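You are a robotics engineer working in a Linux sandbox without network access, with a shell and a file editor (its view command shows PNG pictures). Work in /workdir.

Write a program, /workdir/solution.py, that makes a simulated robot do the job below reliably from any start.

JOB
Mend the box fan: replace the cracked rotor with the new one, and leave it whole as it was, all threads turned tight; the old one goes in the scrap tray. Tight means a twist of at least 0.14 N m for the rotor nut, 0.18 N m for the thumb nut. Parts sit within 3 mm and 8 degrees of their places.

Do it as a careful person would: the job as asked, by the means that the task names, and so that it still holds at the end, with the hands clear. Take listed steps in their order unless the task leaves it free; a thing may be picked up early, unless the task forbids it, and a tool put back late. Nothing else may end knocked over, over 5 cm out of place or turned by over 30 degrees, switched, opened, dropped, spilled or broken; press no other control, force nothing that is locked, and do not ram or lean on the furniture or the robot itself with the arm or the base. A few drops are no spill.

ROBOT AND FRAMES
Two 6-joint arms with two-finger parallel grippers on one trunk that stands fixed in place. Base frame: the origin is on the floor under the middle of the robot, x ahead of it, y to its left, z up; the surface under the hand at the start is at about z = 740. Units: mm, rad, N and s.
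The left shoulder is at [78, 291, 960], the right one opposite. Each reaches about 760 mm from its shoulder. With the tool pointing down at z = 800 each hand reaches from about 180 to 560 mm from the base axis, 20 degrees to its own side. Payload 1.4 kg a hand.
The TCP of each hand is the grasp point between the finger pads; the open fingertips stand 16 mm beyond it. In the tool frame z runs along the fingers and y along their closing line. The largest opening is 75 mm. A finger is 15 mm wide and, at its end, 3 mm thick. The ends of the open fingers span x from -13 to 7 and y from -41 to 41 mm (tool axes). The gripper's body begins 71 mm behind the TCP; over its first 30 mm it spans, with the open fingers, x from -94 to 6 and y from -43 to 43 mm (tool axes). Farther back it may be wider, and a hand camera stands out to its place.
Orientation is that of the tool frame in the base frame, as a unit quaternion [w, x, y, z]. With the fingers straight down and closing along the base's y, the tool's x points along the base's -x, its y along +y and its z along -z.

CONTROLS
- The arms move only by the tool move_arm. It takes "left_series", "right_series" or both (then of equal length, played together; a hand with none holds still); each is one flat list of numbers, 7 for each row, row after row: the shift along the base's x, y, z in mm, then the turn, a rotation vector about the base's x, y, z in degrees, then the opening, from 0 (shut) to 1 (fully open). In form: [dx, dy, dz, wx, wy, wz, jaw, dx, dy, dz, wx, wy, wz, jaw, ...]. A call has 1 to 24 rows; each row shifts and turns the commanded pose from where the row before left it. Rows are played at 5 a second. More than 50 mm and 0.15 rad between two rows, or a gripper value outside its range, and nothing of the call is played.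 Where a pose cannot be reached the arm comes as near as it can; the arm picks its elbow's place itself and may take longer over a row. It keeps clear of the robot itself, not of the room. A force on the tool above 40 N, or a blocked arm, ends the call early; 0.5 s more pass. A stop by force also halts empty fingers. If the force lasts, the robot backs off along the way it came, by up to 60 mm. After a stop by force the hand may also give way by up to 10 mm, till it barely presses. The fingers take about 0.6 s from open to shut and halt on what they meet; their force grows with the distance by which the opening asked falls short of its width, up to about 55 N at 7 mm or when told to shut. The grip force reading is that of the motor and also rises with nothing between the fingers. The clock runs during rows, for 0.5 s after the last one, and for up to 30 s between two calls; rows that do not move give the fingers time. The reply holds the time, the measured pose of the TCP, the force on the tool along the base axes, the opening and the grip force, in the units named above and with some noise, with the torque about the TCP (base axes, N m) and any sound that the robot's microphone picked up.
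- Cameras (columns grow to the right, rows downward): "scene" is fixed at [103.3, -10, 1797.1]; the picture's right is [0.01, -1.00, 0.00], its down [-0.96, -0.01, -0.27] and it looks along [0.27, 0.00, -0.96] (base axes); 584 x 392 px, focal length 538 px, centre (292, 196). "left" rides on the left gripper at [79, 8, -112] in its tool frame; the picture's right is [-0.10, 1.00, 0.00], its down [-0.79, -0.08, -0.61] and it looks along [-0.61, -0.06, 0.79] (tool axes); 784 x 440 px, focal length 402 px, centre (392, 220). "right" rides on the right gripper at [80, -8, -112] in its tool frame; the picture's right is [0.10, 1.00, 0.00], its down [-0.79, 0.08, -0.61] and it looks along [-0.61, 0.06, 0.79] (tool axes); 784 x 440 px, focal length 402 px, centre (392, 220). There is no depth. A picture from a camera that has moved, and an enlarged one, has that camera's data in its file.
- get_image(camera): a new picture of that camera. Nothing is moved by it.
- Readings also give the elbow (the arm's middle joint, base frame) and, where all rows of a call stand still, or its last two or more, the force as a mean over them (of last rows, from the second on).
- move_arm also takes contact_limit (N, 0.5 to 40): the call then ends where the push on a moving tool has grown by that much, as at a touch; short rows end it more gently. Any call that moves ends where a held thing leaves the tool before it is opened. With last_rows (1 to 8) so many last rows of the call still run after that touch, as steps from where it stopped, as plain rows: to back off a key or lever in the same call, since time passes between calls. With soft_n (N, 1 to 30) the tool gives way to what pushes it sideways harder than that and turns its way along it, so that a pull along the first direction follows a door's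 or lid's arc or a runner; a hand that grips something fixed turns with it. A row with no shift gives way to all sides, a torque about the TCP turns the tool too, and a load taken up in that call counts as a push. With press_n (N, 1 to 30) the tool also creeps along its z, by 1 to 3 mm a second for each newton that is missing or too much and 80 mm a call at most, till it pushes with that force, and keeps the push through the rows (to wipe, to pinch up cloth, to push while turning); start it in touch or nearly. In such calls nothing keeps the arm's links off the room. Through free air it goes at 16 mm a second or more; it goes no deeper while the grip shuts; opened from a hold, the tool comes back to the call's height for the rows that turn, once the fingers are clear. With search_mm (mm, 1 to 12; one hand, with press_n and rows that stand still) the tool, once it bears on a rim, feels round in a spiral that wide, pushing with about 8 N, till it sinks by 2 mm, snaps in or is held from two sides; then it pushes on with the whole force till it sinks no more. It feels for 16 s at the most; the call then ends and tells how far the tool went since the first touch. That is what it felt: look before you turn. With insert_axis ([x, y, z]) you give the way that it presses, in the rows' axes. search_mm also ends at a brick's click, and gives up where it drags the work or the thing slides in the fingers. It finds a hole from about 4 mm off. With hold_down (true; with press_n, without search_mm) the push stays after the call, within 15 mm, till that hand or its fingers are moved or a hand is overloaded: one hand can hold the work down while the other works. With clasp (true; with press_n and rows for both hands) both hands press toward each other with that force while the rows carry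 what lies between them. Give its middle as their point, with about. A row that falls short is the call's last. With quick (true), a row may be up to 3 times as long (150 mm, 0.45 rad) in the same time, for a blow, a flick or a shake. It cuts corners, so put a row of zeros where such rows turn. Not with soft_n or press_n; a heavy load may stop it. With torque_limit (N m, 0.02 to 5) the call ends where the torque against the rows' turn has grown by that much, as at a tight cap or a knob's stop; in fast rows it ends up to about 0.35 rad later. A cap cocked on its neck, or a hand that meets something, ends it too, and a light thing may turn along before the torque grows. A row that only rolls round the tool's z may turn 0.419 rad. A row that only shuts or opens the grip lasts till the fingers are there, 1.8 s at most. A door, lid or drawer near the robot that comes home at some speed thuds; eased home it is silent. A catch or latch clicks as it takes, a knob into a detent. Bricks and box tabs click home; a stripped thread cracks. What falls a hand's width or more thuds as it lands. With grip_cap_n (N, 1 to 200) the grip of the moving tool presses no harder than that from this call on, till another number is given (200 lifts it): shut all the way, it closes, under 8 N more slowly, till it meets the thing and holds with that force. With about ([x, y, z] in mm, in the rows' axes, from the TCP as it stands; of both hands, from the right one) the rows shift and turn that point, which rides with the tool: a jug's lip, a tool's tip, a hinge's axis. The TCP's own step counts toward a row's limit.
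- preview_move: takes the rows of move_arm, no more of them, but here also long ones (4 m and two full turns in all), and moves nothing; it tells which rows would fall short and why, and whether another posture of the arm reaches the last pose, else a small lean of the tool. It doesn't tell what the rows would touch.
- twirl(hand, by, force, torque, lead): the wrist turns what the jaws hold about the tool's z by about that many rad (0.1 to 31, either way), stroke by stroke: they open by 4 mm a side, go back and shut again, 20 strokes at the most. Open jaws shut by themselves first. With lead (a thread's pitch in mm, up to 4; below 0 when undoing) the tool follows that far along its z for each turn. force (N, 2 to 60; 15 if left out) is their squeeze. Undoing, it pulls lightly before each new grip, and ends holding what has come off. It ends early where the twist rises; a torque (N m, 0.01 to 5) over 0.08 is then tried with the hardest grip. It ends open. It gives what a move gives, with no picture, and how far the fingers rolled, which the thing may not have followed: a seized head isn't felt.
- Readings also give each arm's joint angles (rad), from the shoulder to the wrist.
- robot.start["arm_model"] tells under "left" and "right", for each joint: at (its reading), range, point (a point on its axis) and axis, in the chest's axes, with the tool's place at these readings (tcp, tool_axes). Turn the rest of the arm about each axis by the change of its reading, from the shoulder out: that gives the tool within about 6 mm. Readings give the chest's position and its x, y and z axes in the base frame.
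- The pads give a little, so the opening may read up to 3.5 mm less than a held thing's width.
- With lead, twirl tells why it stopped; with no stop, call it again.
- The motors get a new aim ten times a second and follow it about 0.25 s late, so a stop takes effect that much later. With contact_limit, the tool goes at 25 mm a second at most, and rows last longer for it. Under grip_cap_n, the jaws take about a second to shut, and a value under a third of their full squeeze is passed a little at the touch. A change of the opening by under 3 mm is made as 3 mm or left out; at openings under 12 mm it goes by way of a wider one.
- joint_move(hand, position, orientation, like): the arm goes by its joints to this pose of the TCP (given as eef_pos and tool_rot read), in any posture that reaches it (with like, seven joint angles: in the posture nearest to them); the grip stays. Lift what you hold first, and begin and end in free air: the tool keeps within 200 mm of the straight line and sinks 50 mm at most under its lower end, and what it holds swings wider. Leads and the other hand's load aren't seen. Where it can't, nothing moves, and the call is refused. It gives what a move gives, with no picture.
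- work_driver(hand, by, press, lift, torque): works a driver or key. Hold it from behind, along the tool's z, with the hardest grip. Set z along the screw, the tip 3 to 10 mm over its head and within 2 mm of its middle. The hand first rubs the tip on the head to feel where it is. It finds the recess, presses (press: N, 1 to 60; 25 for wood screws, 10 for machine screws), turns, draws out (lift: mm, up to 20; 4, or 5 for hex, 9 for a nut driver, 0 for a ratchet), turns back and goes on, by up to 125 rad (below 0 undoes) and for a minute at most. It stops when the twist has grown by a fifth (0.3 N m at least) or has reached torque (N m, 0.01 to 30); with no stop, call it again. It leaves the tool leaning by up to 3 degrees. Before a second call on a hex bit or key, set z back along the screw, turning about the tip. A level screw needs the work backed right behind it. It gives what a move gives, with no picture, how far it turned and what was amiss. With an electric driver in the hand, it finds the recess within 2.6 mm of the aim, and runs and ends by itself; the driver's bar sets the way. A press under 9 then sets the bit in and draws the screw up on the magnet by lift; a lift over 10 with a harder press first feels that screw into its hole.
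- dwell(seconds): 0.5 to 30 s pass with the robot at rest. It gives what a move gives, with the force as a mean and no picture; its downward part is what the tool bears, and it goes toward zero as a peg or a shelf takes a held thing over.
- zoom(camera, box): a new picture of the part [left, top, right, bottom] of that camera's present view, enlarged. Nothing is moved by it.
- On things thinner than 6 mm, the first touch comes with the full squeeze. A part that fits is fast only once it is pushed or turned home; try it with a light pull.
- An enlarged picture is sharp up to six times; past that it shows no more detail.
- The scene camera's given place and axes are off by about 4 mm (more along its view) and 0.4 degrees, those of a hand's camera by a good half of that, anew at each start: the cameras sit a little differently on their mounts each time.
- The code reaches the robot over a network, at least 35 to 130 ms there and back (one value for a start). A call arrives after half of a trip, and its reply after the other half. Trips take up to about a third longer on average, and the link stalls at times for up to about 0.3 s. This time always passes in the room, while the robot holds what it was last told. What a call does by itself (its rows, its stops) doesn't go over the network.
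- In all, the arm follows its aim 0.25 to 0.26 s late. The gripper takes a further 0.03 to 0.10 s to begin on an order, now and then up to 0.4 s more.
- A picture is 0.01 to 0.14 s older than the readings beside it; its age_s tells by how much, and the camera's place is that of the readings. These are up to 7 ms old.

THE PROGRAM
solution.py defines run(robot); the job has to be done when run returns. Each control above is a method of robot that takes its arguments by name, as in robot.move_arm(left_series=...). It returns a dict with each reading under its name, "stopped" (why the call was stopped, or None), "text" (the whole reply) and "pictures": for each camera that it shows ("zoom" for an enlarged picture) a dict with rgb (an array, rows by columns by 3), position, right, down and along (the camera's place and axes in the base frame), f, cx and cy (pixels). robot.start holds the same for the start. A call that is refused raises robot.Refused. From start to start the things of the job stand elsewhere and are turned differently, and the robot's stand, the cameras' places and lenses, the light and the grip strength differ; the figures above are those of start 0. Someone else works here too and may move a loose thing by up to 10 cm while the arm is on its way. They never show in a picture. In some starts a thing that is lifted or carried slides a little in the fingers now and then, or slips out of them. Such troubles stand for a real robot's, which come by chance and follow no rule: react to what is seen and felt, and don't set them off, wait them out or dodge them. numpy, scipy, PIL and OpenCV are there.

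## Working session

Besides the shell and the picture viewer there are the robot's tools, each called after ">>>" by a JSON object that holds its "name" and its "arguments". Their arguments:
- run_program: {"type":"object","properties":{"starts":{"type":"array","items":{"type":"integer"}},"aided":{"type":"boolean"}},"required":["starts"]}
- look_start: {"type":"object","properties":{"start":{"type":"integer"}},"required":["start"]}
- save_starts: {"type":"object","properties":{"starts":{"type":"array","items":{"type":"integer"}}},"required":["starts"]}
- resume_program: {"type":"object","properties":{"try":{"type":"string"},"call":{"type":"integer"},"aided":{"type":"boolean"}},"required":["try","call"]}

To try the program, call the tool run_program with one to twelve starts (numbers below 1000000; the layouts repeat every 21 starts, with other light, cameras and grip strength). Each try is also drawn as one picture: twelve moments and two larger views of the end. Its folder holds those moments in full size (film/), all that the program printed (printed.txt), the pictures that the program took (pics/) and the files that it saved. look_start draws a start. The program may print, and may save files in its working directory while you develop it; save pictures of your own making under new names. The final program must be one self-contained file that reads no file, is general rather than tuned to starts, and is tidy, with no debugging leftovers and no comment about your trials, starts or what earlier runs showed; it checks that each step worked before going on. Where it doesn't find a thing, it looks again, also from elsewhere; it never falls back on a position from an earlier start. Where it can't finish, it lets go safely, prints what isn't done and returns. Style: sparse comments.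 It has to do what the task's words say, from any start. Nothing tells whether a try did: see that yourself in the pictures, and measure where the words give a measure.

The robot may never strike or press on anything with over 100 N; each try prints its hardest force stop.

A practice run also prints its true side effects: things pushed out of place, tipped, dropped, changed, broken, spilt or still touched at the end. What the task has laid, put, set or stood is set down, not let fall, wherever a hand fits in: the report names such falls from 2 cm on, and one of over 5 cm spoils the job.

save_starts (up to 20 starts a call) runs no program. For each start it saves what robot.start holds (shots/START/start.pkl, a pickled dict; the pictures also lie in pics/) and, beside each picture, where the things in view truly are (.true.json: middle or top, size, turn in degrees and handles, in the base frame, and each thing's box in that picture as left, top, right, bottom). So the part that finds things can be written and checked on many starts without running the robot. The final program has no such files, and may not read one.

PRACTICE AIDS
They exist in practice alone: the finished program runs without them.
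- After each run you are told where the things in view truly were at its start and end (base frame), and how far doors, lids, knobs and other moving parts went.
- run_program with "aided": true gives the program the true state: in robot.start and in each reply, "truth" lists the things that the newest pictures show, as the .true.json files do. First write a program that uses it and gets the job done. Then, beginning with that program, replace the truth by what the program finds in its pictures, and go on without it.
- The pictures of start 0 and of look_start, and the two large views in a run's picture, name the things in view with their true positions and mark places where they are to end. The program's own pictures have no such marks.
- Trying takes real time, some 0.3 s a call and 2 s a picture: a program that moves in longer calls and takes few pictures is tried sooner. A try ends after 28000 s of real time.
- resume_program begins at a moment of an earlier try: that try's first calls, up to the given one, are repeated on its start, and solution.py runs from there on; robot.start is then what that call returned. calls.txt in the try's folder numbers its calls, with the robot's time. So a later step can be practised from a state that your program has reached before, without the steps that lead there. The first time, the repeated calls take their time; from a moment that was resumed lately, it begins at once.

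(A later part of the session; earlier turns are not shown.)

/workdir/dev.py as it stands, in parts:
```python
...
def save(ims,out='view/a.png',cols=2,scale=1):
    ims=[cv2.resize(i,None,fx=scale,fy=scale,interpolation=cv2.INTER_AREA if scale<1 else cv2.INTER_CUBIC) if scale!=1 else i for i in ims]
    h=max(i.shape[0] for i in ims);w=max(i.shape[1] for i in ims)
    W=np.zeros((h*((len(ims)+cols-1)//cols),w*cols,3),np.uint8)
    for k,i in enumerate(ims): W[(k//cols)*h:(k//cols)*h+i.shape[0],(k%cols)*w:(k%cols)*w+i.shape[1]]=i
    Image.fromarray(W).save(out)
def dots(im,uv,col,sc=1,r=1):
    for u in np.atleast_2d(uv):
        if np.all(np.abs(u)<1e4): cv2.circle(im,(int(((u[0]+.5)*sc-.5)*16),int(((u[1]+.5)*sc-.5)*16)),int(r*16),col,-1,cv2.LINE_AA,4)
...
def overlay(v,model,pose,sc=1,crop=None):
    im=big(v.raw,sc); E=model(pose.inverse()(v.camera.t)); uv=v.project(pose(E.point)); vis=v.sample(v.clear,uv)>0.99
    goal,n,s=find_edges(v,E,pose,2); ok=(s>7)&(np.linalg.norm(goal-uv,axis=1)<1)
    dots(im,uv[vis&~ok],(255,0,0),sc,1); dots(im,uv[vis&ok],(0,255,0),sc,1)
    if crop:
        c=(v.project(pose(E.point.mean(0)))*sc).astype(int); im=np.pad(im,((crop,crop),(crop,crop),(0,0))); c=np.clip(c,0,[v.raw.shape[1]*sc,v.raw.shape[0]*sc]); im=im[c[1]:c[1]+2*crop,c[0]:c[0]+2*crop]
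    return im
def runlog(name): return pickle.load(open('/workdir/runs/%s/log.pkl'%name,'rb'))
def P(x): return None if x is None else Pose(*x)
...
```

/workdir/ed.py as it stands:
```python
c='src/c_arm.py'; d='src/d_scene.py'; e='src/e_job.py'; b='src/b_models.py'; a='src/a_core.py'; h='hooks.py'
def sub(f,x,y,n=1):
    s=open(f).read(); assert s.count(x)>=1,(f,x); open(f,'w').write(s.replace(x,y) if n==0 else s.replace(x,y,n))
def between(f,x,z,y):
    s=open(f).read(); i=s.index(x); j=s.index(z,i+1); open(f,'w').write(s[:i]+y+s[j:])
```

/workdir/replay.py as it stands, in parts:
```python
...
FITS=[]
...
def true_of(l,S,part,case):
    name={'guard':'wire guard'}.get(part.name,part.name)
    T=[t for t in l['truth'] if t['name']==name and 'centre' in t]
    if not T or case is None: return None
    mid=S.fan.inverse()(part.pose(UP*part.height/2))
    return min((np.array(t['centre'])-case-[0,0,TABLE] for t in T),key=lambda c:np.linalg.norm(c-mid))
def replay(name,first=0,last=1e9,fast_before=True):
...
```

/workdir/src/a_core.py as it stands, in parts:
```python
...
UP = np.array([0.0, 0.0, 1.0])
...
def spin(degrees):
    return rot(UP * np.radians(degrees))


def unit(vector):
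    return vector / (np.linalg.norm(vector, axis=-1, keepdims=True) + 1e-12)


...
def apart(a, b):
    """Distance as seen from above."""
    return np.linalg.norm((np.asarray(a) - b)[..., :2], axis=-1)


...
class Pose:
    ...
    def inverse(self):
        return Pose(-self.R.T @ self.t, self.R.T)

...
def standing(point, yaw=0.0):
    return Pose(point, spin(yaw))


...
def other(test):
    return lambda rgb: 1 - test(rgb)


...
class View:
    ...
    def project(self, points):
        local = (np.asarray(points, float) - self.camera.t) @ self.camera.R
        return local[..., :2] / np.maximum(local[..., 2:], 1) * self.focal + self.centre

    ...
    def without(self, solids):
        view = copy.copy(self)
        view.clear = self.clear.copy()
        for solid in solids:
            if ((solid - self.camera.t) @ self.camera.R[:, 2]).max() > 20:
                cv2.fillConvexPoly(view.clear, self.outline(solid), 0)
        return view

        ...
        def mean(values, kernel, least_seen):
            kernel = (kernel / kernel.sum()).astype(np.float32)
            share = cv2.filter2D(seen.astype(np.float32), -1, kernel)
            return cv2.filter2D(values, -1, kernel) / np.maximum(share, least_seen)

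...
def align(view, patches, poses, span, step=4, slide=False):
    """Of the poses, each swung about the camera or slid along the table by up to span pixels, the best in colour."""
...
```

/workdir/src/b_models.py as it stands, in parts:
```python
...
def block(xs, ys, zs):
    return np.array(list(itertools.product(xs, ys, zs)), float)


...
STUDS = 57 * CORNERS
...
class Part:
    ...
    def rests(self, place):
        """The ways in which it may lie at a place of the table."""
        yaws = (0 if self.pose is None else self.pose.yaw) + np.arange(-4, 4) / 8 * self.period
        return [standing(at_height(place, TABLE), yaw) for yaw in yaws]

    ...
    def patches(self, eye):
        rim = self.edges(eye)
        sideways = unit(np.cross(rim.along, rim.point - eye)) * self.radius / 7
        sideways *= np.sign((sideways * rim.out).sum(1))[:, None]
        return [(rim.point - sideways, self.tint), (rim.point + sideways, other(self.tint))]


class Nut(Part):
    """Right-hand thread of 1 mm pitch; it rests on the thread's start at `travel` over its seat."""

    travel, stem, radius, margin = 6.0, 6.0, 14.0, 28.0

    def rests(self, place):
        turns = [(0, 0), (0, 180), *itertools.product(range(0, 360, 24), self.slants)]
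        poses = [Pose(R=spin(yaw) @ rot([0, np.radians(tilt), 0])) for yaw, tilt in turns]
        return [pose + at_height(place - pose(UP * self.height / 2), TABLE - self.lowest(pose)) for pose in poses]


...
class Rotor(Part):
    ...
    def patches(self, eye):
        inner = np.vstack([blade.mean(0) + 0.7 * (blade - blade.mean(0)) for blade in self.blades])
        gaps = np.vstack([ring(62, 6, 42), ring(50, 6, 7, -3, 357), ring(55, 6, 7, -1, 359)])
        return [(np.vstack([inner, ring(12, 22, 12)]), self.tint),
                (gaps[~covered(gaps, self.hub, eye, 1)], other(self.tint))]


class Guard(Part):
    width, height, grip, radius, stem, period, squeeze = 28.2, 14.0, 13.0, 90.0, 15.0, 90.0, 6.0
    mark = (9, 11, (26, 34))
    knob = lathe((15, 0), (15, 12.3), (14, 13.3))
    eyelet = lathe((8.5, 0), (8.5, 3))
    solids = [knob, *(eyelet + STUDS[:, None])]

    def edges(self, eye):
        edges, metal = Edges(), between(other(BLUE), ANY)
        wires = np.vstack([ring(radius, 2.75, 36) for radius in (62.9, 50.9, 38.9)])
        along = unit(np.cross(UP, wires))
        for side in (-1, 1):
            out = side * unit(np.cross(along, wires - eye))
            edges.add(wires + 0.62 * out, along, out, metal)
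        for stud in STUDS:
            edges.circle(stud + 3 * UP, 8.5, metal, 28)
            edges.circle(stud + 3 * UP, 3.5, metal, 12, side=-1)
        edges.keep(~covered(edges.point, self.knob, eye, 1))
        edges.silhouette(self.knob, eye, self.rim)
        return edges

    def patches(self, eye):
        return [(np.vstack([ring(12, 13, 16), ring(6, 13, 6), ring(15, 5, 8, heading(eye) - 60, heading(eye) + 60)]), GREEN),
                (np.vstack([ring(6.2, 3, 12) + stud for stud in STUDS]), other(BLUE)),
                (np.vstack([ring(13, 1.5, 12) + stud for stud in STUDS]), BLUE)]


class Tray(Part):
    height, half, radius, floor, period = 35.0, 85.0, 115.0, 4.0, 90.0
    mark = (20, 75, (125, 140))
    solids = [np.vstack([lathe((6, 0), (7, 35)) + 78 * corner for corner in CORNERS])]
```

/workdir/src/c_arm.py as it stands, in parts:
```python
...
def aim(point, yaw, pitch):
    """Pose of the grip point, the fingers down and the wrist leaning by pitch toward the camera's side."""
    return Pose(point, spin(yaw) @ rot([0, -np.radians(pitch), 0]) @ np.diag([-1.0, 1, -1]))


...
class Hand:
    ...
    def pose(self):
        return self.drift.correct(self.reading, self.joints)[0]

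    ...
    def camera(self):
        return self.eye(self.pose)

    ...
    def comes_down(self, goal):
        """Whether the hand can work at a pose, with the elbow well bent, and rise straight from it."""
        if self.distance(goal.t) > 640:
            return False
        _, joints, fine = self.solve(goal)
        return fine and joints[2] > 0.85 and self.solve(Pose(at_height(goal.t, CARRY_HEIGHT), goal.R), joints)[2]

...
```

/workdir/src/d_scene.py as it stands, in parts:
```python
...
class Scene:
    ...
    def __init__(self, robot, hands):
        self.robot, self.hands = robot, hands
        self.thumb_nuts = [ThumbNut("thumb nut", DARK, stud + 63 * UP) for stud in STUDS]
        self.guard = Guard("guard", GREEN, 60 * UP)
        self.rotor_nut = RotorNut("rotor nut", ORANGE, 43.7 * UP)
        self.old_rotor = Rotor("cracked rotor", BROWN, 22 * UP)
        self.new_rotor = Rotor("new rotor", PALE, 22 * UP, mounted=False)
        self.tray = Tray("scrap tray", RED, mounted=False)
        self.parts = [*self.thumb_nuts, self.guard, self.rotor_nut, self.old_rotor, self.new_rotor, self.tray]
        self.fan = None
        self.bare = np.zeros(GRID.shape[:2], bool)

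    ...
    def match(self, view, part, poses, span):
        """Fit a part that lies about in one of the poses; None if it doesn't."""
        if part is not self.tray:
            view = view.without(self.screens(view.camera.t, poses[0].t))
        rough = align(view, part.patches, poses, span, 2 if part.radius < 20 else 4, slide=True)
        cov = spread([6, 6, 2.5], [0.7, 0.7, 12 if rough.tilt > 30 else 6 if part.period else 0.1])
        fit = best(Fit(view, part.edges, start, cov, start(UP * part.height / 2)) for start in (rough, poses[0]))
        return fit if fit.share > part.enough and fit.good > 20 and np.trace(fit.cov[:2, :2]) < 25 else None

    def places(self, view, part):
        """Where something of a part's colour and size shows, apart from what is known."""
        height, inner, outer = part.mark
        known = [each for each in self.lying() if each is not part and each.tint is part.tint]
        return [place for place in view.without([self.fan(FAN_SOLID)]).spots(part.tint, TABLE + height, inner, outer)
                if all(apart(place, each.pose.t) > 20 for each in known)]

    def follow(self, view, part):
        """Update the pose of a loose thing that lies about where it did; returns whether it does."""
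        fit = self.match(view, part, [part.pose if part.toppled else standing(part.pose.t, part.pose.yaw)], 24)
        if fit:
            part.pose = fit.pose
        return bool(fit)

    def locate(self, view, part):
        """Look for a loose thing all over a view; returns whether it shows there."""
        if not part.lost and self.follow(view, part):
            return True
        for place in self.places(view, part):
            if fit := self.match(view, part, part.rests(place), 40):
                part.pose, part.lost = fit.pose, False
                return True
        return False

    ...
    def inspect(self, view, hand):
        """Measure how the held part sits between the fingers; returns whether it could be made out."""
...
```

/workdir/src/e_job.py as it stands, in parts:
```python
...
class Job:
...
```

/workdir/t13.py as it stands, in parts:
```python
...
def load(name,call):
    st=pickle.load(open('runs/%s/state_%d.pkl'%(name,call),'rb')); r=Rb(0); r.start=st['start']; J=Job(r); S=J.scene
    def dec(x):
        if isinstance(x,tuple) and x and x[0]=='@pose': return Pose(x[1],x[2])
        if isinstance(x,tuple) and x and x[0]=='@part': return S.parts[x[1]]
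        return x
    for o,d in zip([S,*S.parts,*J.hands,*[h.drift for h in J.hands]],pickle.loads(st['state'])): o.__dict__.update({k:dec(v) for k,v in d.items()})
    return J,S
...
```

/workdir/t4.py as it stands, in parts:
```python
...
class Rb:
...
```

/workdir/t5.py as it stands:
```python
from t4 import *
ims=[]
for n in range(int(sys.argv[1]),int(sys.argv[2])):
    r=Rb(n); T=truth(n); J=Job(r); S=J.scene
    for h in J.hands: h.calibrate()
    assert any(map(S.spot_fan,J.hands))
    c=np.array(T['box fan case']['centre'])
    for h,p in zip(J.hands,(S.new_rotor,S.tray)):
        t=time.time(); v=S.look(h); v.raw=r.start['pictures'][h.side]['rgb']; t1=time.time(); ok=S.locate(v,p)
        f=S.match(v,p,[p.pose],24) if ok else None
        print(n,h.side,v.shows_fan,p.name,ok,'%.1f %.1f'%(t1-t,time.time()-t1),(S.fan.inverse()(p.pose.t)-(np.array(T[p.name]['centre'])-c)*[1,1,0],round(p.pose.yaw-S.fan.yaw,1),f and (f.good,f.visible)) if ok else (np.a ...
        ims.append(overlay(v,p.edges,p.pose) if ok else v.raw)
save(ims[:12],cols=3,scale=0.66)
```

```bash
cd /workdir && python - <<'E'
from ed import *
sub(b,'''    solids = [knob, *(eyelet + STUDS[:, None])]
''','''    wires = [block((radius - 0.9, radius + 0.9), (-radius / 11, radius / 11), (2, 3.5)) @ spin(angle)
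             for radius in np.arange(20.9, 63, 6) for angle in range(0, 360, 10)]
    solids = [knob, *(eyelet + STUDS[:, None]), *wires]
''')
E
cat > t17.py <<'E'
from replay import *
ims=[]; tot=[]
for name in sys.argv[1:]:
    L=[l for l in runlog(name) if l['part']==4 and np.linalg.norm((P(l['pose']).t-P(l['fan']).t)[:2])<10]
    for lo,hi in ((0,500 if L[-1]['call']>500 else 400),(500 if L[-1]['call']>500 else 400,1e9)):
        K=[l['call'] for l in L if lo<=l['call']<hi]
        if not K: continue
        for l,J,S,h,v in replay(name,K[0],K[-1]):
            if not h.part: continue
            ok=S.inspect(v,h); t=true_of(l,S,h.part,v.case); e=S.fan.inverse()(h.part.pose(UP*7))-t; tot.append([*e,v.fit.share,len(v.fits)>1,not v.shows_fan])
            print(name,l['call'],v.shows_fan,v.fit.good,v.fit.visible,'%.2f'%v.fit.share,len(v.fits),'z %.0f'%(h.pose.t[2]-740),'innov',v.innov[:3],'err',e,'sd',np.sqrt(np.diag(v.fit.cov))[:3])
            if l['call']==K[-1] and lo:
                w=v.without(h.load()); w.raw=(v.raw*(0.5+0.5*w.clear[...,None])).astype(np.uint8); ims.append(overlay(w,S.fan_model,S.fan))
tot=np.array(tot); print('rms',np.sqrt((tot[:,:3]**2).mean(0)),'share',tot[:,3].mean(),tot[:,3].min(),'hunts',tot[:,4].mean(),'miss',tot[:,5].sum())
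save(ims[:4])
E
python t17.py 029_start54 029_start7 029_start25 029_start2 | cut -c1-170
```

```text
029_start54 306 True 110 133 0.83 1 z 76 innov [-0.37 -0.05 -0.24] err [-0.49  0.23  0.81] sd [0.1  0.1  0.15]
029_start54 309 True 89 117 0.76 16 z 92 innov [-0.19 -0.07 -0.19] err [ 0.2  -0.26  1.01] sd [0.13 0.12 0.17]
029_start54 545 True 82 114 0.72 16 z 120 innov [-0.6  -0.31 -0.05] err [0.64 0.23 0.32] sd [0.26 0.24 0.2 ]
029_start54 548 True 89 115 0.77 16 z 93 innov [0.73 1.25 0.16] err [ 0.37 -0.5   0.4 ] sd [0.18 0.15 0.18]
029_start54 555 True 86 108 0.80 16 z 121 innov [-0.2   0.32 -0.23] err [-0.16  0.35  0.8 ] sd [0.22 0.22 0.19]
029_start54 558 True 89 110 0.81 16 z 92 innov [ 0.13 -0.48  0.4 ] err [ 0.23 -0.51  0.74] sd [0.14 0.14 0.19]
029_start54 565 True 83 108 0.77 16 z 122 innov [-0.14  0.19 -0.13] err [ 0.25 -0.02  0.53] sd [0.22 0.2  0.2 ]
029_start54 568 True 97 115 0.84 1 z 93 innov [-0.4  -0.56  0.09] err [-0.31  0.35  0.22] sd [0.13 0.14 0.18]
029_start54 575 True 78 105 0.74 16 z 124 innov [-0.37 -0.34  0.03] err [0.03 0.18 0.37] sd [0.21 0.2  0.2 ]
029_start54 578 True 89 112 0.79 16 z 93 innov [ 0.25 -0.16  0.16] err [ 0.35 -0.13  0.56] sd [0.15 0.14 0.18]
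029_start54 584 True 90 115 0.78 16 z 121 innov [-0.54 -0.29 -0.4 ] err [0.33 0.11 0.59] sd [0.19 0.2  0.19]
029_start54 587 True 82 114 0.72 16 z 93 innov [ 0.12 -0.02  0.34] err [ 0.4  -0.28  0.23] sd [0.17 0.14 0.18]
029_start54 593 True 83 110 0.75 16 z 122 innov [-0.08  0.33 -0.12] err [ 0.39 -0.17  0.17] sd [0.21 0.2  0.19]
029_start54 596 True 84 116 0.72 16 z 94 innov [ 0.19 -0.05  0.08] err [0.6  0.07 0.64] sd [0.19 0.15 0.18]
029_start7 297 True 96 109 0.88 1 z 76 innov [-0.42 -0.09 -0.49] err [-0.59  0.75  0.25] sd [0.11 0.16 0.15]
029_start7 300 True 73 89 0.82 1 z 91 innov [-0.13 -0.18  0.01] err [-0.08 -0.    0.24] sd [0.14 0.19 0.19]
029_start7 540 True 74 87 0.85 1 z 120 innov [-0.81  0.5  -0.31] err [-0.05  0.42  0.84] sd [0.24 0.29 0.21]
029_start7 543 True 74 92 0.80 16 z 91 innov [ 1.18  1.43 -0.24] err [0.17 0.4  0.76] sd [0.32 0.43 0.24]
029_start7 550 True 72 87 0.83 1 z 119 innov [-0.51  0.19 -0.38] err [0.31 0.6  0.79] sd [0.42 0.46 0.23]
029_start7 553 True 76 95 0.80 16 z 94 innov [ 0.44 -0.13  0.19] err [0.26 0.52 0.55] sd [0.24 0.31 0.18]
029_start7 559 True 74 89 0.83 1 z 91 innov [-1.15 -1.01 -0.29] err [0.07 0.77 0.11] sd [0.2  0.27 0.19]
029_start7 562 True 78 98 0.80 16 z 92 innov [-0.27 -0.1   0.25] err [-0.33  0.28  0.26] sd [0.19 0.25 0.18]
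029_start7 568 True 69 86 0.80 16 z 90 innov [ 0.17  0.19 -0.19] err [-0.41  0.58  0.44] sd [0.18 0.23 0.22]
029_start7 573 True 115 134 0.86 1 z 73 innov [0.48 0.39 0.41] err [ 0.16 -0.08  0.22] sd [0.11 0.16 0.14]
029_start25 290 True 116 128 0.91 1 z 75 innov [-0.37 -0.28 -0.29] err [ 0.27 -0.07  0.61] sd [0.1  0.1  0.14]
029_start25 293 True 87 106 0.82 1 z 89 innov [-0.57 -0.32 -0.51] err [ 0.37 -0.15  0.99] sd [0.13 0.13 0.21]
029_start25 571 True 93 106 0.88 1 z 119 innov [-1.09 -0.47 -1.13] err [ 0.95 -0.29  0.04] sd [0.24 0.23 0.2 ]
029_start25 574 True 84 99 0.85 1 z 92 innov [ 0.59 -0.14  0.47] err [ 0.35 -0.06  0.19] sd [0.14 0.15 0.17]
029_start25 580 True 85 99 0.86 1 z 94 innov [ 0.2   0.56 -0.02] err [0.75 0.36 0.32] sd [0.15 0.14 0.17]
029_start25 586 True 84 98 0.86 1 z 90 innov [ 0.85  0.99 -0.5 ] err [ 0.58 -0.    0.57] sd [0.14 0.13 0.19]
029_start25 589 True 87 98 0.89 1 z 92 innov [0.25 0.27 0.18] err [ 0.64 -0.06  0.69] sd [0.14 0.13 0.17]
029_start25 596 True 132 153 0.86 1 z 73 innov [-0.7  -1.16  0.51] err [ 0.5  -0.04  0.64] sd [0.1  0.09 0.12]
029_start2 290 True 107 117 0.91 1 z 77 innov [-0.81 -0.48 -0.46] err [0.53 0.14 0.76] sd [0.09 0.09 0.16]
029_start2 293 True 93 106 0.88 1 z 91 innov [-0.05 -0.05 -0.66] err [0.2  0.62 0.29] sd [0.12 0.13 0.18]
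029_start2 594 True 74 89 0.83 1 z 122 innov [ 0.22  0.15 -0.28] err [0.41 0.59 0.69] sd [0.25 0.26 0.19]
029_start2 597 True 95 107 0.89 1 z 93 innov [ 0.18  0.26 -0.06] err [0.39 0.76 0.36] sd [0.14 0.15 0.16]
029_start2 603 True 95 107 0.89 1 z 91 innov [ 0.7   0.64 -0.21] err [0.66 0.44 0.83] sd [0.13 0.14 0.16]
029_start2 609 True 90 104 0.87 1 z 95 innov [ 0.5   0.59 -0.11] err [0.88 0.   1.07] sd [0.13 0.14 0.16]
029_start2 613 True 96 109 0.88 1 z 92 innov [ 0.05 -0.1  -0.02] err [ 0.15 -0.01  0.36] sd [0.12 0.13 0.15]
029_start2 616 True 127 135 0.94 1 z 74 innov [-0.45 -0.62  0.32] err [ 0.29 -0.16  0.48] sd [0.08 0.09 0.13]
rms [0.43 0.37 0.58] share 0.8273201076282319 0.7192982456140351 hunts 0.4 miss 0.0
```

View /workdir/view/a.png

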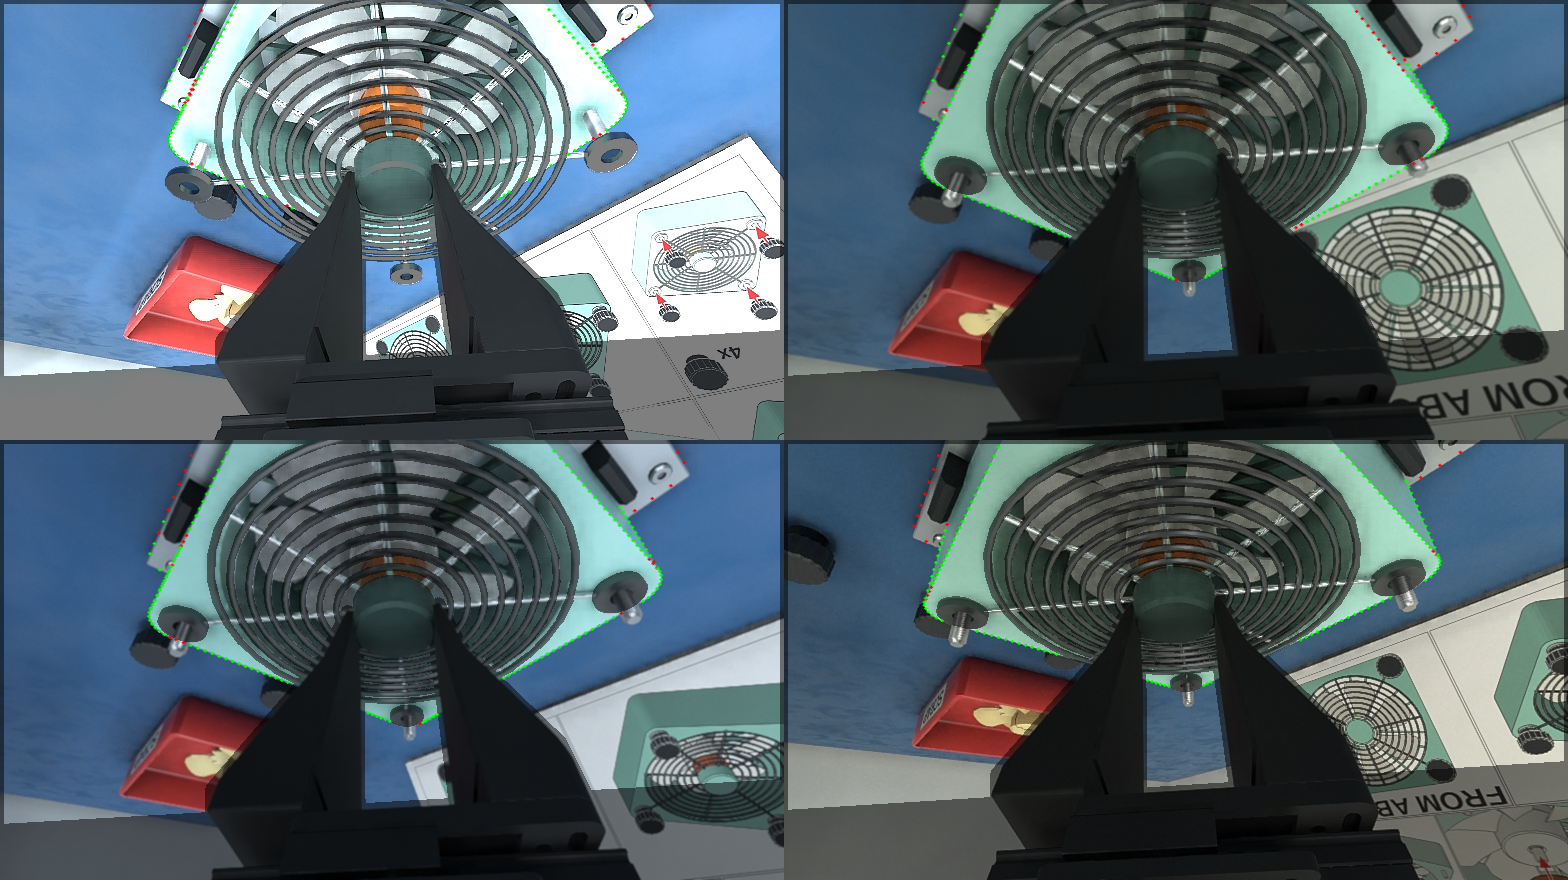

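```bash
cd /workdir && cat > t18.py <<'E'
"""tray looks: follow from a disturbed pose, and locate when lost"""
from replay import *
rng=np.random.default_rng(0); ims=[]; R=[]
for name in sys.argv[1:]:
    L=runlog(name); K=[l['call'] for l in L if l['step']==7 and P(l['pose']).t[1]<P(l['fan']).t[1]-150]
    K0=[l['call'] for l in L if l['step']==0 and l['side']=='right']
    for KK in (K0,K):
      if KK:
        for l,J,S,h,v in replay(name,KK[0],KK[-1]):
            if l['call'] not in KK: continue
            if h.part: S.inspect(v,h)
            T=[t for t in l['truth'] if t['name']=='scrap tray' and 'centre' in t]
            if not T: continue
            true=np.array(T[0]['centre'])-v.case; true[2]=0; tp=S.fan@standing(true,T[0]['yaw']+90)
            w=v.without(h.load()); res=[]
            for mode in ('follow','lost'):
                S.tray.pose=tp+np.r_[rng.normal(0,3,2),0]; S.tray.lost=mode=='lost'
                ok=S.follow(w,S.tray) if mode=='follow' else S.locate(w,S.tray)
                res.append(apart(S.tray.pose.t,tp.t) if ok else -1)
            R.append((l['step'],bool(h.part),h.pose.t[2]-740,*res))
            if l['step']==7 and (res[0]<0 or max(res)>8) or max(res)>8:
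                print(name,l['call'],l['step'],bool(h.part),'z %.0f'%(h.pose.t[2]-740),v.shows_fan,np.array(res),[(f.good,f.visible) for f in FITS[-4:]]); im=overlay(w,S.tray.edges,S.tray.pose); cv2.putText(im,name[4:]+' %d'%l['call'],(5,20),0,0.7,(255,255,0),2); ims.append(im)
R=np.array(R)
for lab,m in (('survey',R[:,0]==0),('held high',(R[:,0]==7)&(R[:,1]==1)&(R[:,2]>110)),('held low',(R[:,0]==7)&(R[:,1]==1)&(R[:,2]<110)&(R[:,2]>60)),('empty',(R[:,0]==7)&(R[:,1]==0))):
    print(lab,m.sum(),'follow ok',(R[m,3]>=0).sum(),'bad',(R[m,3]>8).sum(),'lost ok',(R[m,4]>=0).sum(),'bad',(R[m,4]>8).sum())
if ims: save(ims[:12],'view/a%s.png'%os.environ.get('K',''),3,0.66)
E
export OMP_NUM_THREADS=1 OPENBLAS_NUM_THREADS=1
A="029_start54 029_start7 029_start17 029_start25 029_start13 024_start21 024_start22"; B="029_start2 029_start32 029_start33 029_start30 029_start6 029_start16 024_start28 024_start29"
python t18.py $A > /tmp/a.txt & K=2 python t18.py $B > /tmp/b.txt; wait; cut -c1-150 /tmp/a.txt /tmp/b.txt
```

```text
029_start7 10 0 False z 277 True [ 1.41 19.89] [(32, 71), (55, 75), (43, 68), (10, 90)]
029_start7 33 0 False z 201 False [ 4.96 13.57] [(85, 146), (129, 148), (84, 146), (4, 140)]
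029_start25 385 7 True z 137 False [-1 -1] [(2, 57), (108, 189), (8, 99), (42, 96)]
029_start25 392 7 True z 170 False [16.84 -1.  ] [(27, 39), (0, 31), (27, 28), (2, 42)]
029_start13 373 7 True z 37 False [-1 -1] [(11, 74), (30, 75), (0, 78), (2, 96)]
024_start21 275 7 True z 38 False [11.73  1.67] [(58, 72), (42, 73), (70, 74), (3, 95)]
survey 35 follow ok 33 bad 0 lost ok 18 bad 2
held high 12 follow ok 11 bad 1 lost ok 1 bad 0
held low 7 follow ok 7 bad 0 lost ok 0 bad 0
empty 7 follow ok 7 bad 0 lost ok 0 bad 0
029_start2 390 7 True z 169 False [-1 -1] [(1, 53), (24, 27), (0, 24), (4, 37)]
029_start2 401 7 True z 204 True [ 2.71 17.52] [(7, 53), (0, 2), (52, 80), (4, 87)]
029_start2 422 7 True z 200 True [ 3.36 19.54] [(1, 42), (0, 0), (53, 82), (2, 87)]
029_start2 437 7 True z 34 False [-1 -1] [(10, 71), (14, 72), (0, 73), (2, 95)]
029_start30 360 7 True z 133 False [-1 -1] [(13, 56), (116, 192), (47, 88), (35, 78)]
029_start30 363 7 True z 81 False [-1 -1] [(0, 0), (122, 192), (1, 69), (26, 68)]
029_start30 366 7 True z 33 False [-1 -1] [(35, 71), (38, 71), (28, 72), (1, 107)]
029_start6 370 7 True z 82 False [-1 -1] [(1, 70), (9, 67), (1, 69), (2, 82)]
029_start6 373 7 True z 34 False [14.75 16.51] [(39, 70), (39, 72), (58, 71), (2, 92)]
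survey 40 follow ok 40 bad 0 lost ok 11 bad 0
held high 18 follow ok 16 bad 0 lost ok 2 bad 2
held low 8 follow ok 6 bad 0 lost ok 0 bad 0
empty 8 follow ok 8 bad 0 lost ok 1 bad 0
```

```bash
cd /workdir && python - <<'E'
from ed import *
sub(b,'''        sideways = unit(np.cross(rim.along, rim.point - eye)) * self.radius / 7
        sideways *= np.sign((sideways * rim.out).sum(1))[:, None]
        return [(rim.point - sideways, self.tint), (rim.point + sideways, other(self.tint))]
''','''        sideways = unit(np.cross(rim.along, rim.point - eye))
        sideways *= np.sign((sideways * rim.out).sum(1))[:, None] * np.resize(self.bands, len(sideways))[:, None]
        return [(rim.point - sideways, self.tint), (rim.point + sideways, other(self.tint))]
''')
sub(b,"    travel, stem, radius, margin = 6.0, 6.0, 14.0, 28.0","    travel, stem, radius, margin, bands = 6.0, 6.0, 14.0, 28.0, (2,)")
sub(b,"    mark = (20, 75, (125, 140))","    mark, bands = (20, 75, (125, 140)), (2.5, 6, 2.5, 15)")
sub(d,"np.trace(fit.cov[:2, :2]) < 25","np.trace(fit.cov[:2, :2]) < 8")
sub(d,"self.match(view, part, part.rests(place), 40)","self.match(view, part, part.rests(place), 0.8 * part.radius)")
E
export OMP_NUM_THREADS=1 OPENBLAS_NUM_THREADS=1
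A="029_start54 029_start7 029_start17 029_start25 029_start13 024_start21 024_start22"; B="029_start2 029_start32 029_start33 029_start30 029_start6 029_start16 024_start28 024_start29"
python t18.py $A > /tmp/a.txt & K=2 python t18.py $B > /tmp/b.txt; wait; cut -c1-150 /tmp/a.txt /tmp/b.txt
```

```text
029_start25 392 7 True z 170 False [-1 -1] [(25, 31), (0, 31), (24, 32), (2, 42)]
survey 35 follow ok 35 bad 0 lost ok 35 bad 0
held high 12 follow ok 11 bad 0 lost ok 1 bad 0
held low 7 follow ok 7 bad 0 lost ok 0 bad 0
empty 7 follow ok 7 bad 0 lost ok 5 bad 0
029_start2 390 7 True z 169 False [-1.   30.54] [(25, 35), (24, 27), (31, 33), (4, 37)]
029_start33 30 0 False z 200 False [ 1.21 11.94] [(86, 124), (86, 124), (72, 123), (2, 128)]
survey 40 follow ok 40 bad 0 lost ok 35 bad 1
held high 18 follow ok 17 bad 0 lost ok 4 bad 1
held low 8 follow ok 8 bad 0 lost ok 2 bad 0
empty 8 follow ok 8 bad 0 lost ok 6 bad 0
```

```bash
cd /workdir && python - <<'E'
from ed import *
sub(d,'''        for place in self.places(view, part):
            if fit := self.match(view, part, part.rests(place), 0.8 * part.radius):
''','''        places = [(place, 0.8 * part.radius) for place in self.places(view, part)]
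        for place, span in places + ([(part.pose.t, 200)] if part.pose else []):
            if fit := self.match(view, part, part.rests(place), span):
''')
sub('t18.py',"S.tray.pose=tp+np.r_[rng.normal(0,3,2),0];","S.tray.pose=tp+np.r_[rng.normal(0,3 if mode=='follow' else 55,2),0];")
E
export OMP_NUM_THREADS=1 OPENBLAS_NUM_THREADS=1
A="029_start54 029_start7 029_start17 029_start25 029_start13 024_start21 024_start22"; B="029_start2 029_start32 029_start33 029_start30 029_start6 029_start16 024_start28 024_start29"
python t18.py $A > /tmp/a.txt & K=2 python t18.py $B > /tmp/b.txt; wait; cut -c1-150 /tmp/a.txt /tmp/b.txt
```

```text
029_start25 392 7 True z 170 False [-1 -1] [(24, 32), (2, 42), (2, 91), (0, 62)]
survey 35 follow ok 35 bad 0 lost ok 35 bad 0
held high 12 follow ok 11 bad 0 lost ok 3 bad 0
held low 7 follow ok 7 bad 0 lost ok 0 bad 0
empty 7 follow ok 7 bad 0 lost ok 5 bad 0
029_start2 10 0 False z 234 True [ 0.88 17.38] [(63, 117), (5, 107), (75, 114), (8, 107)]
029_start2 390 7 True z 169 False [-1.   30.54] [(25, 35), (24, 27), (31, 33), (4, 37)]
029_start33 30 0 False z 200 False [ 1.21 11.94] [(86, 124), (86, 124), (72, 123), (2, 128)]
survey 40 follow ok 40 bad 0 lost ok 36 bad 2
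held high 18 follow ok 17 bad 0 lost ok 4 bad 1
held low 8 follow ok 8 bad 0 lost ok 2 bad 0
empty 8 follow ok 8 bad 0 lost ok 6 bad 0
```

```bash
cd /workdir && cat > t19.py <<'E'
from replay import *
ims=[]
for name,call in (('029_start25',385),('029_start2',383),('029_start2',390),('029_start30',360)):
    for l,J,S,h,v in replay(name,call,call):
        S.inspect(v,h); w=v.without(h.load()); T=[t for t in l['truth'] if t['name']=='scrap tray' and 'centre' in t]
        true=np.array(T[0]['centre'])-v.case; true[2]=0; tp=S.fan@standing(true,T[0]['yaw']+90); S.tray.pose=tp+[40,40,0]
        print([S.fan.inverse()(p) for p in S.places(w,S.tray)])
        rough=align(w,S.tray.patches,S.tray.rests(S.tray.pose.t),200,4,True); print(rough.t-tp.t,rough.yaw-tp.yaw)
        im=(v.raw*(0.5+0.5*w.clear[...,None])).astype(np.uint8)
        for (pts,test),col in zip(S.tray.patches(rough.inverse()(v.camera.t)),((255,255,0),(0,255,255))): dots(im,w.project(rough(pts)),col)
        ims.append(im)
save(ims)
E
python t19.py
```

```text
[]
[-29.07 -17.24   0.  ] 0.0
[]
[ 2.43 -5.26  0.  ] 11.25
[array([  17.19, -270.33,   20.  ])]
[ 23.09 -18.53   0.  ] 0.0
[]
[-27.57 -21.07   0.  ] 0.0
```

View /workdir/view/a.png

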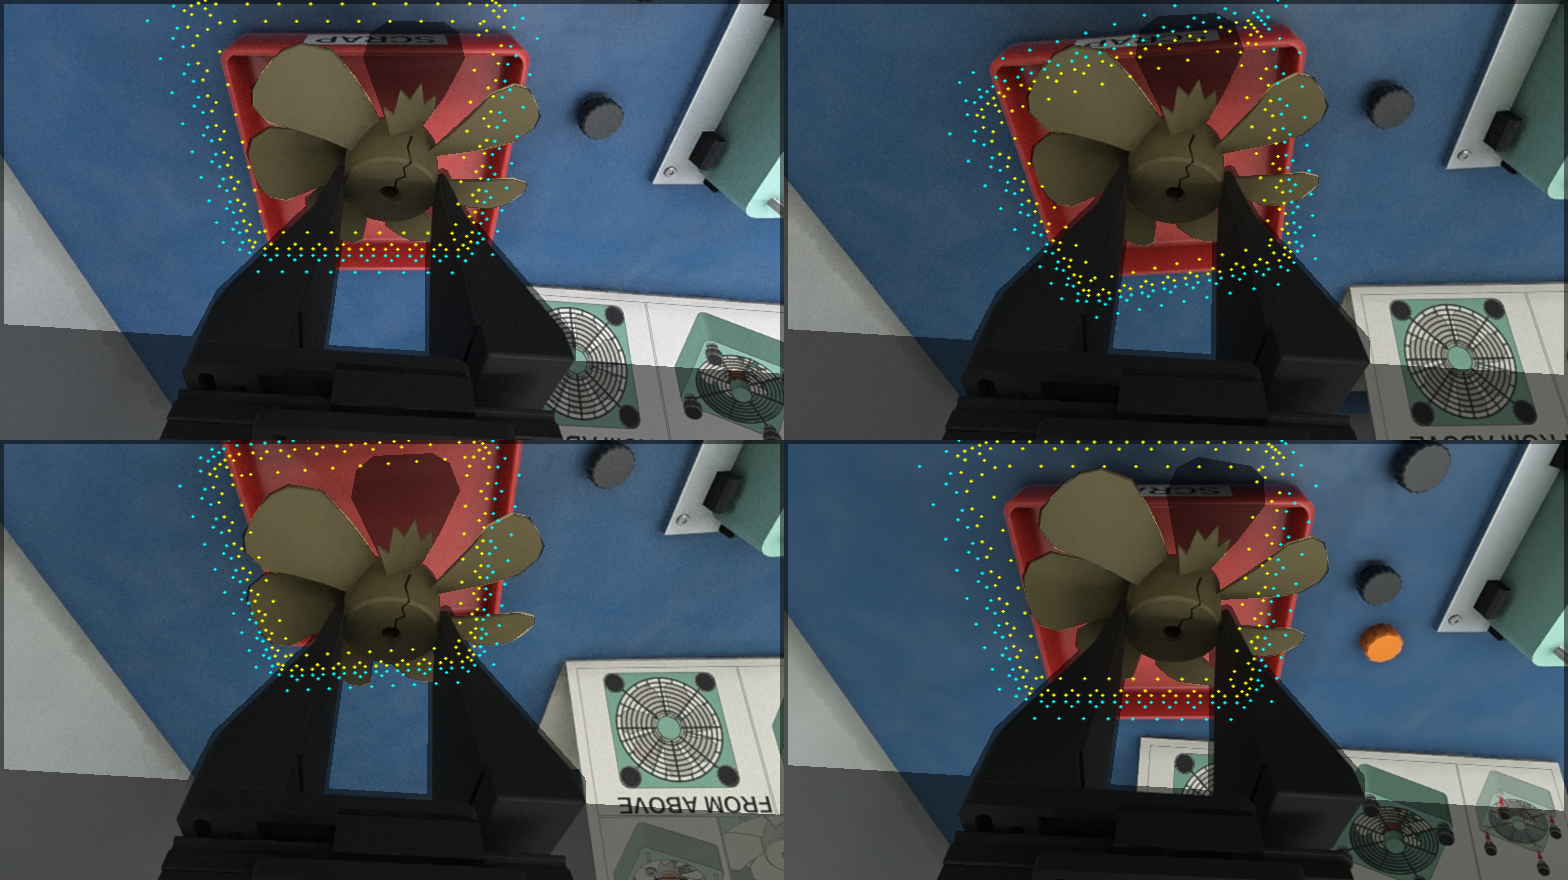

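```bash
cd /workdir && python - <<'E'
from ed import *
sub(d,'''            if fit := self.match(view, part, part.rests(place), span):
''','''            for share in (1, 0.5):
                place = align(view, part.patches, part.rests(place), share * span, slide=True).t
            if fit := self.match(view, part, part.rests(place), 24):
''')
E
export OMP_NUM_THREADS=1 OPENBLAS_NUM_THREADS=1
A="029_start54 029_start7 029_start17 029_start25 029_start13 024_start21 024_start22"; B="029_start2 029_start32 029_start33 029_start30 029_start6 029_start16 024_start28 024_start29"
python t18.py $A > /tmp/a.txt & K=2 python t18.py $B > /tmp/b.txt; wait; cut -c1-150 /tmp/a.txt /tmp/b.txt
(python t5.py 0 21 > /tmp/t5a.txt 2>&1 & python t5.py 21 42 > /tmp/t5b.txt 2>&1; wait); cat /tmp/t5a.txt /tmp/t5b.txt | sed -e 's/array//' -e 's/np.float64//' | cut -c1-130 | grep -E "rotor False|tray"
```

```text
029_start25 392 7 True z 170 False [-1.   32.41] [(25, 31), (0, 31), (28, 34), (0, 37)]
survey 35 follow ok 35 bad 0 lost ok 35 bad 0
held high 12 follow ok 11 bad 0 lost ok 10 bad 1
held low 7 follow ok 7 bad 0 lost ok 4 bad 0
empty 7 follow ok 7 bad 0 lost ok 7 bad 0
029_start2 390 7 True z 169 False [-1.   30.54] [(25, 35), (24, 27), (31, 33), (1, 35)]
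029_start30 366 7 True z 33 False [ 2.84 20.82] [(70, 73), (38, 71), (57, 77), (1, 106)]
survey 40 follow ok 40 bad 0 lost ok 40 bad 0
held high 18 follow ok 17 bad 0 lost ok 16 bad 1
held low 8 follow ok 8 bad 0 lost ok 3 bad 0
empty 8 follow ok 8 bad 0 lost ok 8 bad 0
0 right True scrap tray True 0.3 0.5 (([ 0.03, -0.46,  1.92]), (-0.0), (116, 143))
1 right True scrap tray True 0.4 0.5 (([ 2.02, -0.38, -0.67]), (0.6), (83, 99))
2 right True scrap tray True 0.1 0.4 (([ 0.76, -0.07,  0.35]), (0.3), (92, 123))
3 right True scrap tray True 1.2 0.4 (([ 1.12, -0.18,  1.39]), (0.2), (97, 129))
4 right True scrap tray True 1.1 0.4 (([18.  , -0.64, -0.38]), (0.0), (52, 83))
5 right True scrap tray True 0.3 0.4 (([ 0.55, -1.04, -0.48]), (-0.0), (92, 116))
6 right True scrap tray True 0.3 0.5 (([ 0.54, -1.24,  0.03]), (-0.1), (82, 111))
7 right True scrap tray True 0.4 0.5 (([20.63, -0.37, -0.11]), (0.2), (56, 75))
8 right True scrap tray True 0.1 0.4 (([ 0.16, -1.73,  0.84]), (0.1), (94, 125))
9 right True scrap tray True 1.0 0.4 (([-0.06,  0.33,  1.03]), (-0.0), (114, 128))
10 right True scrap tray True 0.2 0.4 (([ 0.05, -0.14,  1.22]), (-0.1), (110, 140))
11 left True new rotor False 0.1 0.5 [152. 277. -30.]
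11 right True scrap tray True 0.3 0.4 (([ 1.77,  0.05, -2.31]), (0.3), (101, 118))
12 right True scrap tray True 0.3 0.4 (([-0.01,  0.34,  0.86]), (-0.2), (110, 130))
13 right True scrap tray True 0.3 0.7 (([0.18, 0.41, 0.76]), (-0.0), (119, 145))
14 right True scrap tray True 0.3 0.4 (([-0.13, -0.19,  1.19]), (-0.1), (109, 131))
15 right True scrap tray True 0.1 0.5 (([ 1.23, -1.32, -0.15]), (-0.0), (54, 79))
16 right True scrap tray True 1.1 0.4 (([ 0.68, -0.81, -1.81]), (0.1), (87, 116))
17 right True scrap tray True 0.1 0.5 (([ 0.24, -0.63, -0.07]), (0.0), (82, 122))
18 right True scrap tray True 0.1 0.4 (([ 1.  , -0.89,  0.06]), (0.5), (88, 130))
19 right True scrap tray True 0.3 0.4 (([13.83, -1.21, -0.15]), (0.3), (68, 109))
20 right True scrap tray True 0.3 0.5 (([ 0.63,  0.5 , -0.01]), (-0.0), (95, 117))
21 right True scrap tray True 0.3 0.4 (([ 0.72, -0.85,  1.55]), (0.2), (109, 141))
22 right True scrap tray True 1.3 0.4 (([ 1.54, -0.33, -0.2 ]), (0.1), (88, 103))
23 right True scrap tray True 0.1 0.4 (([ 1.37, -0.55,  0.11]), (0.1), (74, 103))
24 right True scrap tray True 0.4 0.4 (([ 1.04, -0.86, -0.11]), (-0.0), (76, 96))
25 right True scrap tray True 0.3 0.4 (([ 0.71, -0.65,  0.48]), (0.1), (91, 124))
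26 right True scrap tray True 0.1 0.5 (([ 0.76, -1.37, -0.22]), (0.0), (87, 118))
27 right True scrap tray True 0.1 0.7 (([-0.01,  0.46,  1.15]), (-0.0), (114, 132))
28 right True scrap tray True 0.1 0.4 (([ 1.42, -0.19, -0.67]), (0.3), (84, 127))
29 right True scrap tray True 0.1 0.4 (([-1.77, -0.54,  4.1 ]), (-0.3), (101, 101))
30 right True scrap tray True 1.1 0.4 (([0.28, 0.2 , 1.56]), (-0.1), (110, 125))
31 right True scrap tray True 0.3 0.4 (([-0.09, -0.49,  0.62]), (-0.1), (110, 143))
32 left True new rotor False 0.1 0.6 [152. 277. -30.]
32 right True scrap tray True 0.3 0.4 (([ 2.21, -0.15, -4.14]), (0.1), (92, 123))
33 right True scrap tray True 0.4 0.4 (([ 0.2 , -0.11,  0.79]), (-0.1), (103, 131))
34 right True scrap tray True 0.3 0.4 (([-0.85, -0.8 ,  3.29]), (-0.1), (101, 107))
35 right True scrap tray True 0.4 0.5 (([ 0.82, -0.39,  0.21]), (-0.0), (75, 99))
36 right True scrap tray True 1.1 0.5 (([18.54, -1.05, -0.09]), (0.1), (46, 74))
37 right True scrap tray True 1.0 0.5 (([-1.53,  0.33,  1.72]), (-0.2), (100, 101))
38 right True scrap tray True 0.1 0.4 (([-0.3 ,  0.07,  0.14]), (0.1), (94, 118))
39 right True scrap tray True 0.1 0.5 (([ 1.21, -0.8 , -0.12]), (0.3), (74, 125))
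40 right True scrap tray True 0.4 0.4 (([ 0.52, -1.76,  0.08]), (-0.1), (76, 109))
41 right True scrap tray True 0.1 0.4 (([0.62, 0.07, 0.74]), (0.0), (86, 109))
```

```bash
cd /workdir && cat t10.py; for s in 25 32 33 54 30 2 6 7 13 16 17; do python t10.py 029_start$s 2>&1 | head -12; done; grep -c "inspect False" runs/029*/trace.txt
```

```text
import re,glob,sys
import numpy as np
for f in sorted(glob.glob('runs/%s*/trace.txt'%(sys.argv[1] if len(sys.argv)>1 else '02[1-9]'))):
    last=None
    for l in open(f):
        if '>> pick' in l: last=None
        m=re.search(r'inspect (\w+) .*hold \[(.*?)\] \[(.*?)\] (.*?) at .*?(est-true.*)?$',l)
        if m:
            h=np.array(m.group(2).split()+m.group(3).split(),float)
            if m.group(1)=='False' or (last is not None and (np.abs(h-last)[:3].max()>1.2 or np.abs(h-last)[3:].max()>2.5)): print(f[5:17],l[:12],m.group(1),m.group(4),last,h,m.group(5))
            last=h
029_start25/  385  671.1  True cracked rotor [-0.3  0.1  0.2  0.5 -0.1] [-0.4  0.2  0.6 14.8  0.6] est-true [-6.6 -0.8 -1.4] yaw -127.0 tilt 14
029_start25/  413  695.4  True cracked rotor [-0.6  0.3  0.8 14.6 -0. ] [-0.7  0.3  0.7  0.2  0. ] est-true [-2.5 -2.5  2.1] yaw -128.0 tilt 1
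029_start32/  395  658.1  True cracked rotor [-0.2  0.  -0.2  0.4 -0. ] [-0.7  0.1  0.5 14.5 -0.1] est-true [0.2 0.2 2. ] yaw -122.0 tilt 15
029_start32/  398  660.6  True cracked rotor [-0.7  0.1  0.5 14.5 -0.1] [-1.   0.1  0.6  0.3  0. ] est-true [-0.3  0.5  1.7] yaw -123.0 tilt 0
029_start33/  367  675.9  True cracked rotor [0.1 0.1 0.8 0.3 0.1] [-0.2  0.1  1.4 15.   0.1] est-true [-1.7  1.2  1.8] yaw -124.0 tilt 15
029_start33/  370  678.6  True cracked rotor [-0.2  0.1  1.4 15.   0.1] [-0.4  0.2  1.2  0.2 -0.1] est-true [-0.6  0.6  0.9] yaw -125.0 tilt 0
029_start54/  398  699.1  True cracked rotor [0.1 0.  0.9 0.4 0.2] [ 0.   0.1  1.3 14.8 -0.2] est-true [-2.5  1.7  2.1] yaw -126.0 tilt 15
029_start54/  401  701.7  True cracked rotor [ 0.   0.1  1.3 14.8 -0.2] [-0.3  0.1  1.3  0.5 -0.1] est-true [-2.7  1.6  1.2] yaw -126.0 tilt 0
029_start30/  360  654.8  True cracked rotor [-0.1  0.   1.8  0.4  0.1] [ 0.2  0.1  2.1 14.9  0.1] est-true [-2.5 -0.1 -0.3] yaw -134.0 tilt 14
029_start30/  363  657.7  True cracked rotor [ 0.2  0.1  2.1 14.9  0.1] [-0.2  0.2  2.   0.1 -0. ] est-true [-2.7 -2.  -1. ] yaw -135.0 tilt 1
029_start2/t  383  687.0  True cracked rotor [-0.4  0.1  1.8  0.3  0.2] [-0.   0.2  2.1 14.6  0. ] est-true [-4.1  0.7 -0.5] yaw -126.0 tilt 14
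029_start2/t  434  737.7  True cracked rotor [-0.1  0.2  2.1 15.   0.1] [-0.6  0.2  2.   0.1  0.1] est-true [-2.3  0.6  0.6] yaw -128.0 tilt 0
029_start25/  385  671.1  True cracked rotor [-0.3  0.1  0.2  0.5 -0.1] [-0.4  0.2  0.6 14.8  0.6] est-true [-6.6 -0.8 -1.4] yaw -127.0 tilt 14
029_start25/  413  695.4  True cracked rotor [-0.6  0.3  0.8 14.6 -0. ] [-0.7  0.3  0.7  0.2  0. ] est-true [-2.5 -2.5  2.1] yaw -128.0 tilt 1
029_start6/t  367  662.3  True cracked rotor [ 0.5  0.   0.5  0.3 -0.2] [ 0.2  0.   0.9 14.7  0.1] est-true [-3.2 -0.8 -1.8] yaw -136.0 tilt 14
029_start6/t  370  665.2  True cracked rotor [ 0.2  0.   0.9 14.7  0.1] [0.2 0.1 0.8 0.2 0.1] est-true [-2.8 -1.3 -2.5] yaw -137.0 tilt 1
029_start7/t  391  674.2  True cracked rotor [-0.8 -0.1  0.4  0.4  0.1] [-0.8 -0.1  0.8 14.4 -0.1] est-true [-1.3  1.3  2. ] yaw -126.0 tilt 14
029_start7/t  394  676.7  True cracked rotor [-0.8 -0.1  0.8 14.4 -0.1] [-1.  -0.1  0.6  0.1  0. ] est-true [-1.3  0.7  1.3] yaw -127.0 tilt 1
029_start13/  367  678.8  True cracked rotor [-0.6  0.   0.4  0.6 -0.2] [-0.8  0.1  1.  14.6  0.2] est-true [-1.5 -1.8 -0.7] yaw -138.0 tilt 14
029_start13/  370  681.7  True cracked rotor [-0.8  0.1  1.  14.6  0.2] [-0.8  0.1  0.7  0.   0.1] est-true [-2.6 -2.4 -1.7] yaw -139.0 tilt 1
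029_start16/  372  647.4  True cracked rotor [0.5 0.1 1.4 0.2 0. ] [ 0.4  0.1  1.8 14.5 -0.3] est-true [-1.  -1.4  3.3] yaw -133.0 tilt 14
029_start16/  375  650.2  True cracked rotor [ 0.4  0.1  1.8 14.5 -0.3] [ 0.   0.1  1.9  0.2 -0.3] est-true [-0.9 -3.5  3.6] yaw -135.0 tilt 1
029_start17/  395  671.9  True cracked rotor [ 1.5  0.   0.9 -0.  -0. ] [ 1.1  0.1  1.3 19.3  0.1] est-true [-1.6  0.3  1.7] yaw -121.0 tilt 19
029_start17/  398  674.6  True cracked rotor [ 1.1  0.1  1.3 19.3  0.1] [ 0.4  0.   1.7  0.3 -0.4] est-true [-1.5  0.   2.1] yaw -122.0 tilt 1
runs/029_start13/trace.txt:0
runs/029_start14/trace.txt:0
runs/029_start16/trace.txt:0
runs/029_start17/trace.txt:0
runs/029_start2/trace.txt:0
runs/029_start25/trace.txt:0
runs/029_start30/trace.txt:0
runs/029_start32/trace.txt:0
runs/029_start33/trace.txt:0
runs/029_start54/trace.txt:0
runs/029_start6/trace.txt:0
runs/029_start7/trace.txt:0
```

```bash
cd /workdir && grep -hoiE "(sound|heard|crack[s ]|thud|click)[^]]*" runs/029*/trace.txt runs/024*/trace.txt | sort | uniq -c | sort -rn | head; cat > t20.py <<'E'
from t4 import *
r=Rb(0); J=Job(r); h=J.hands[0]
for pitch in (15,20,25,30,38,45):
    out=[]
    for z in (754,762,817):
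        ds=[d for d in range(120,720,5) if any(h.comes_down(aim(np.array([60+d*np.cos(b),300-d*np.sin(b),z]),-np.degrees(b)+y,pitch)) for b in (0.3,) for y in (0,60,100))]
        out.append((min(ds),max(ds)))
    print(pitch,out)
E
python t20.py
```

```text
15 [(150, 525), (150, 525), (150, 520)]
20 [(150, 550), (150, 550), (150, 545)]
25 [(170, 570), (170, 570), (170, 565)]
30 [(230, 595), (230, 595), (230, 590)]
38 [(240, 630), (240, 630), (240, 620)]
45 [(240, 640), (240, 640), (240, 620)]
```

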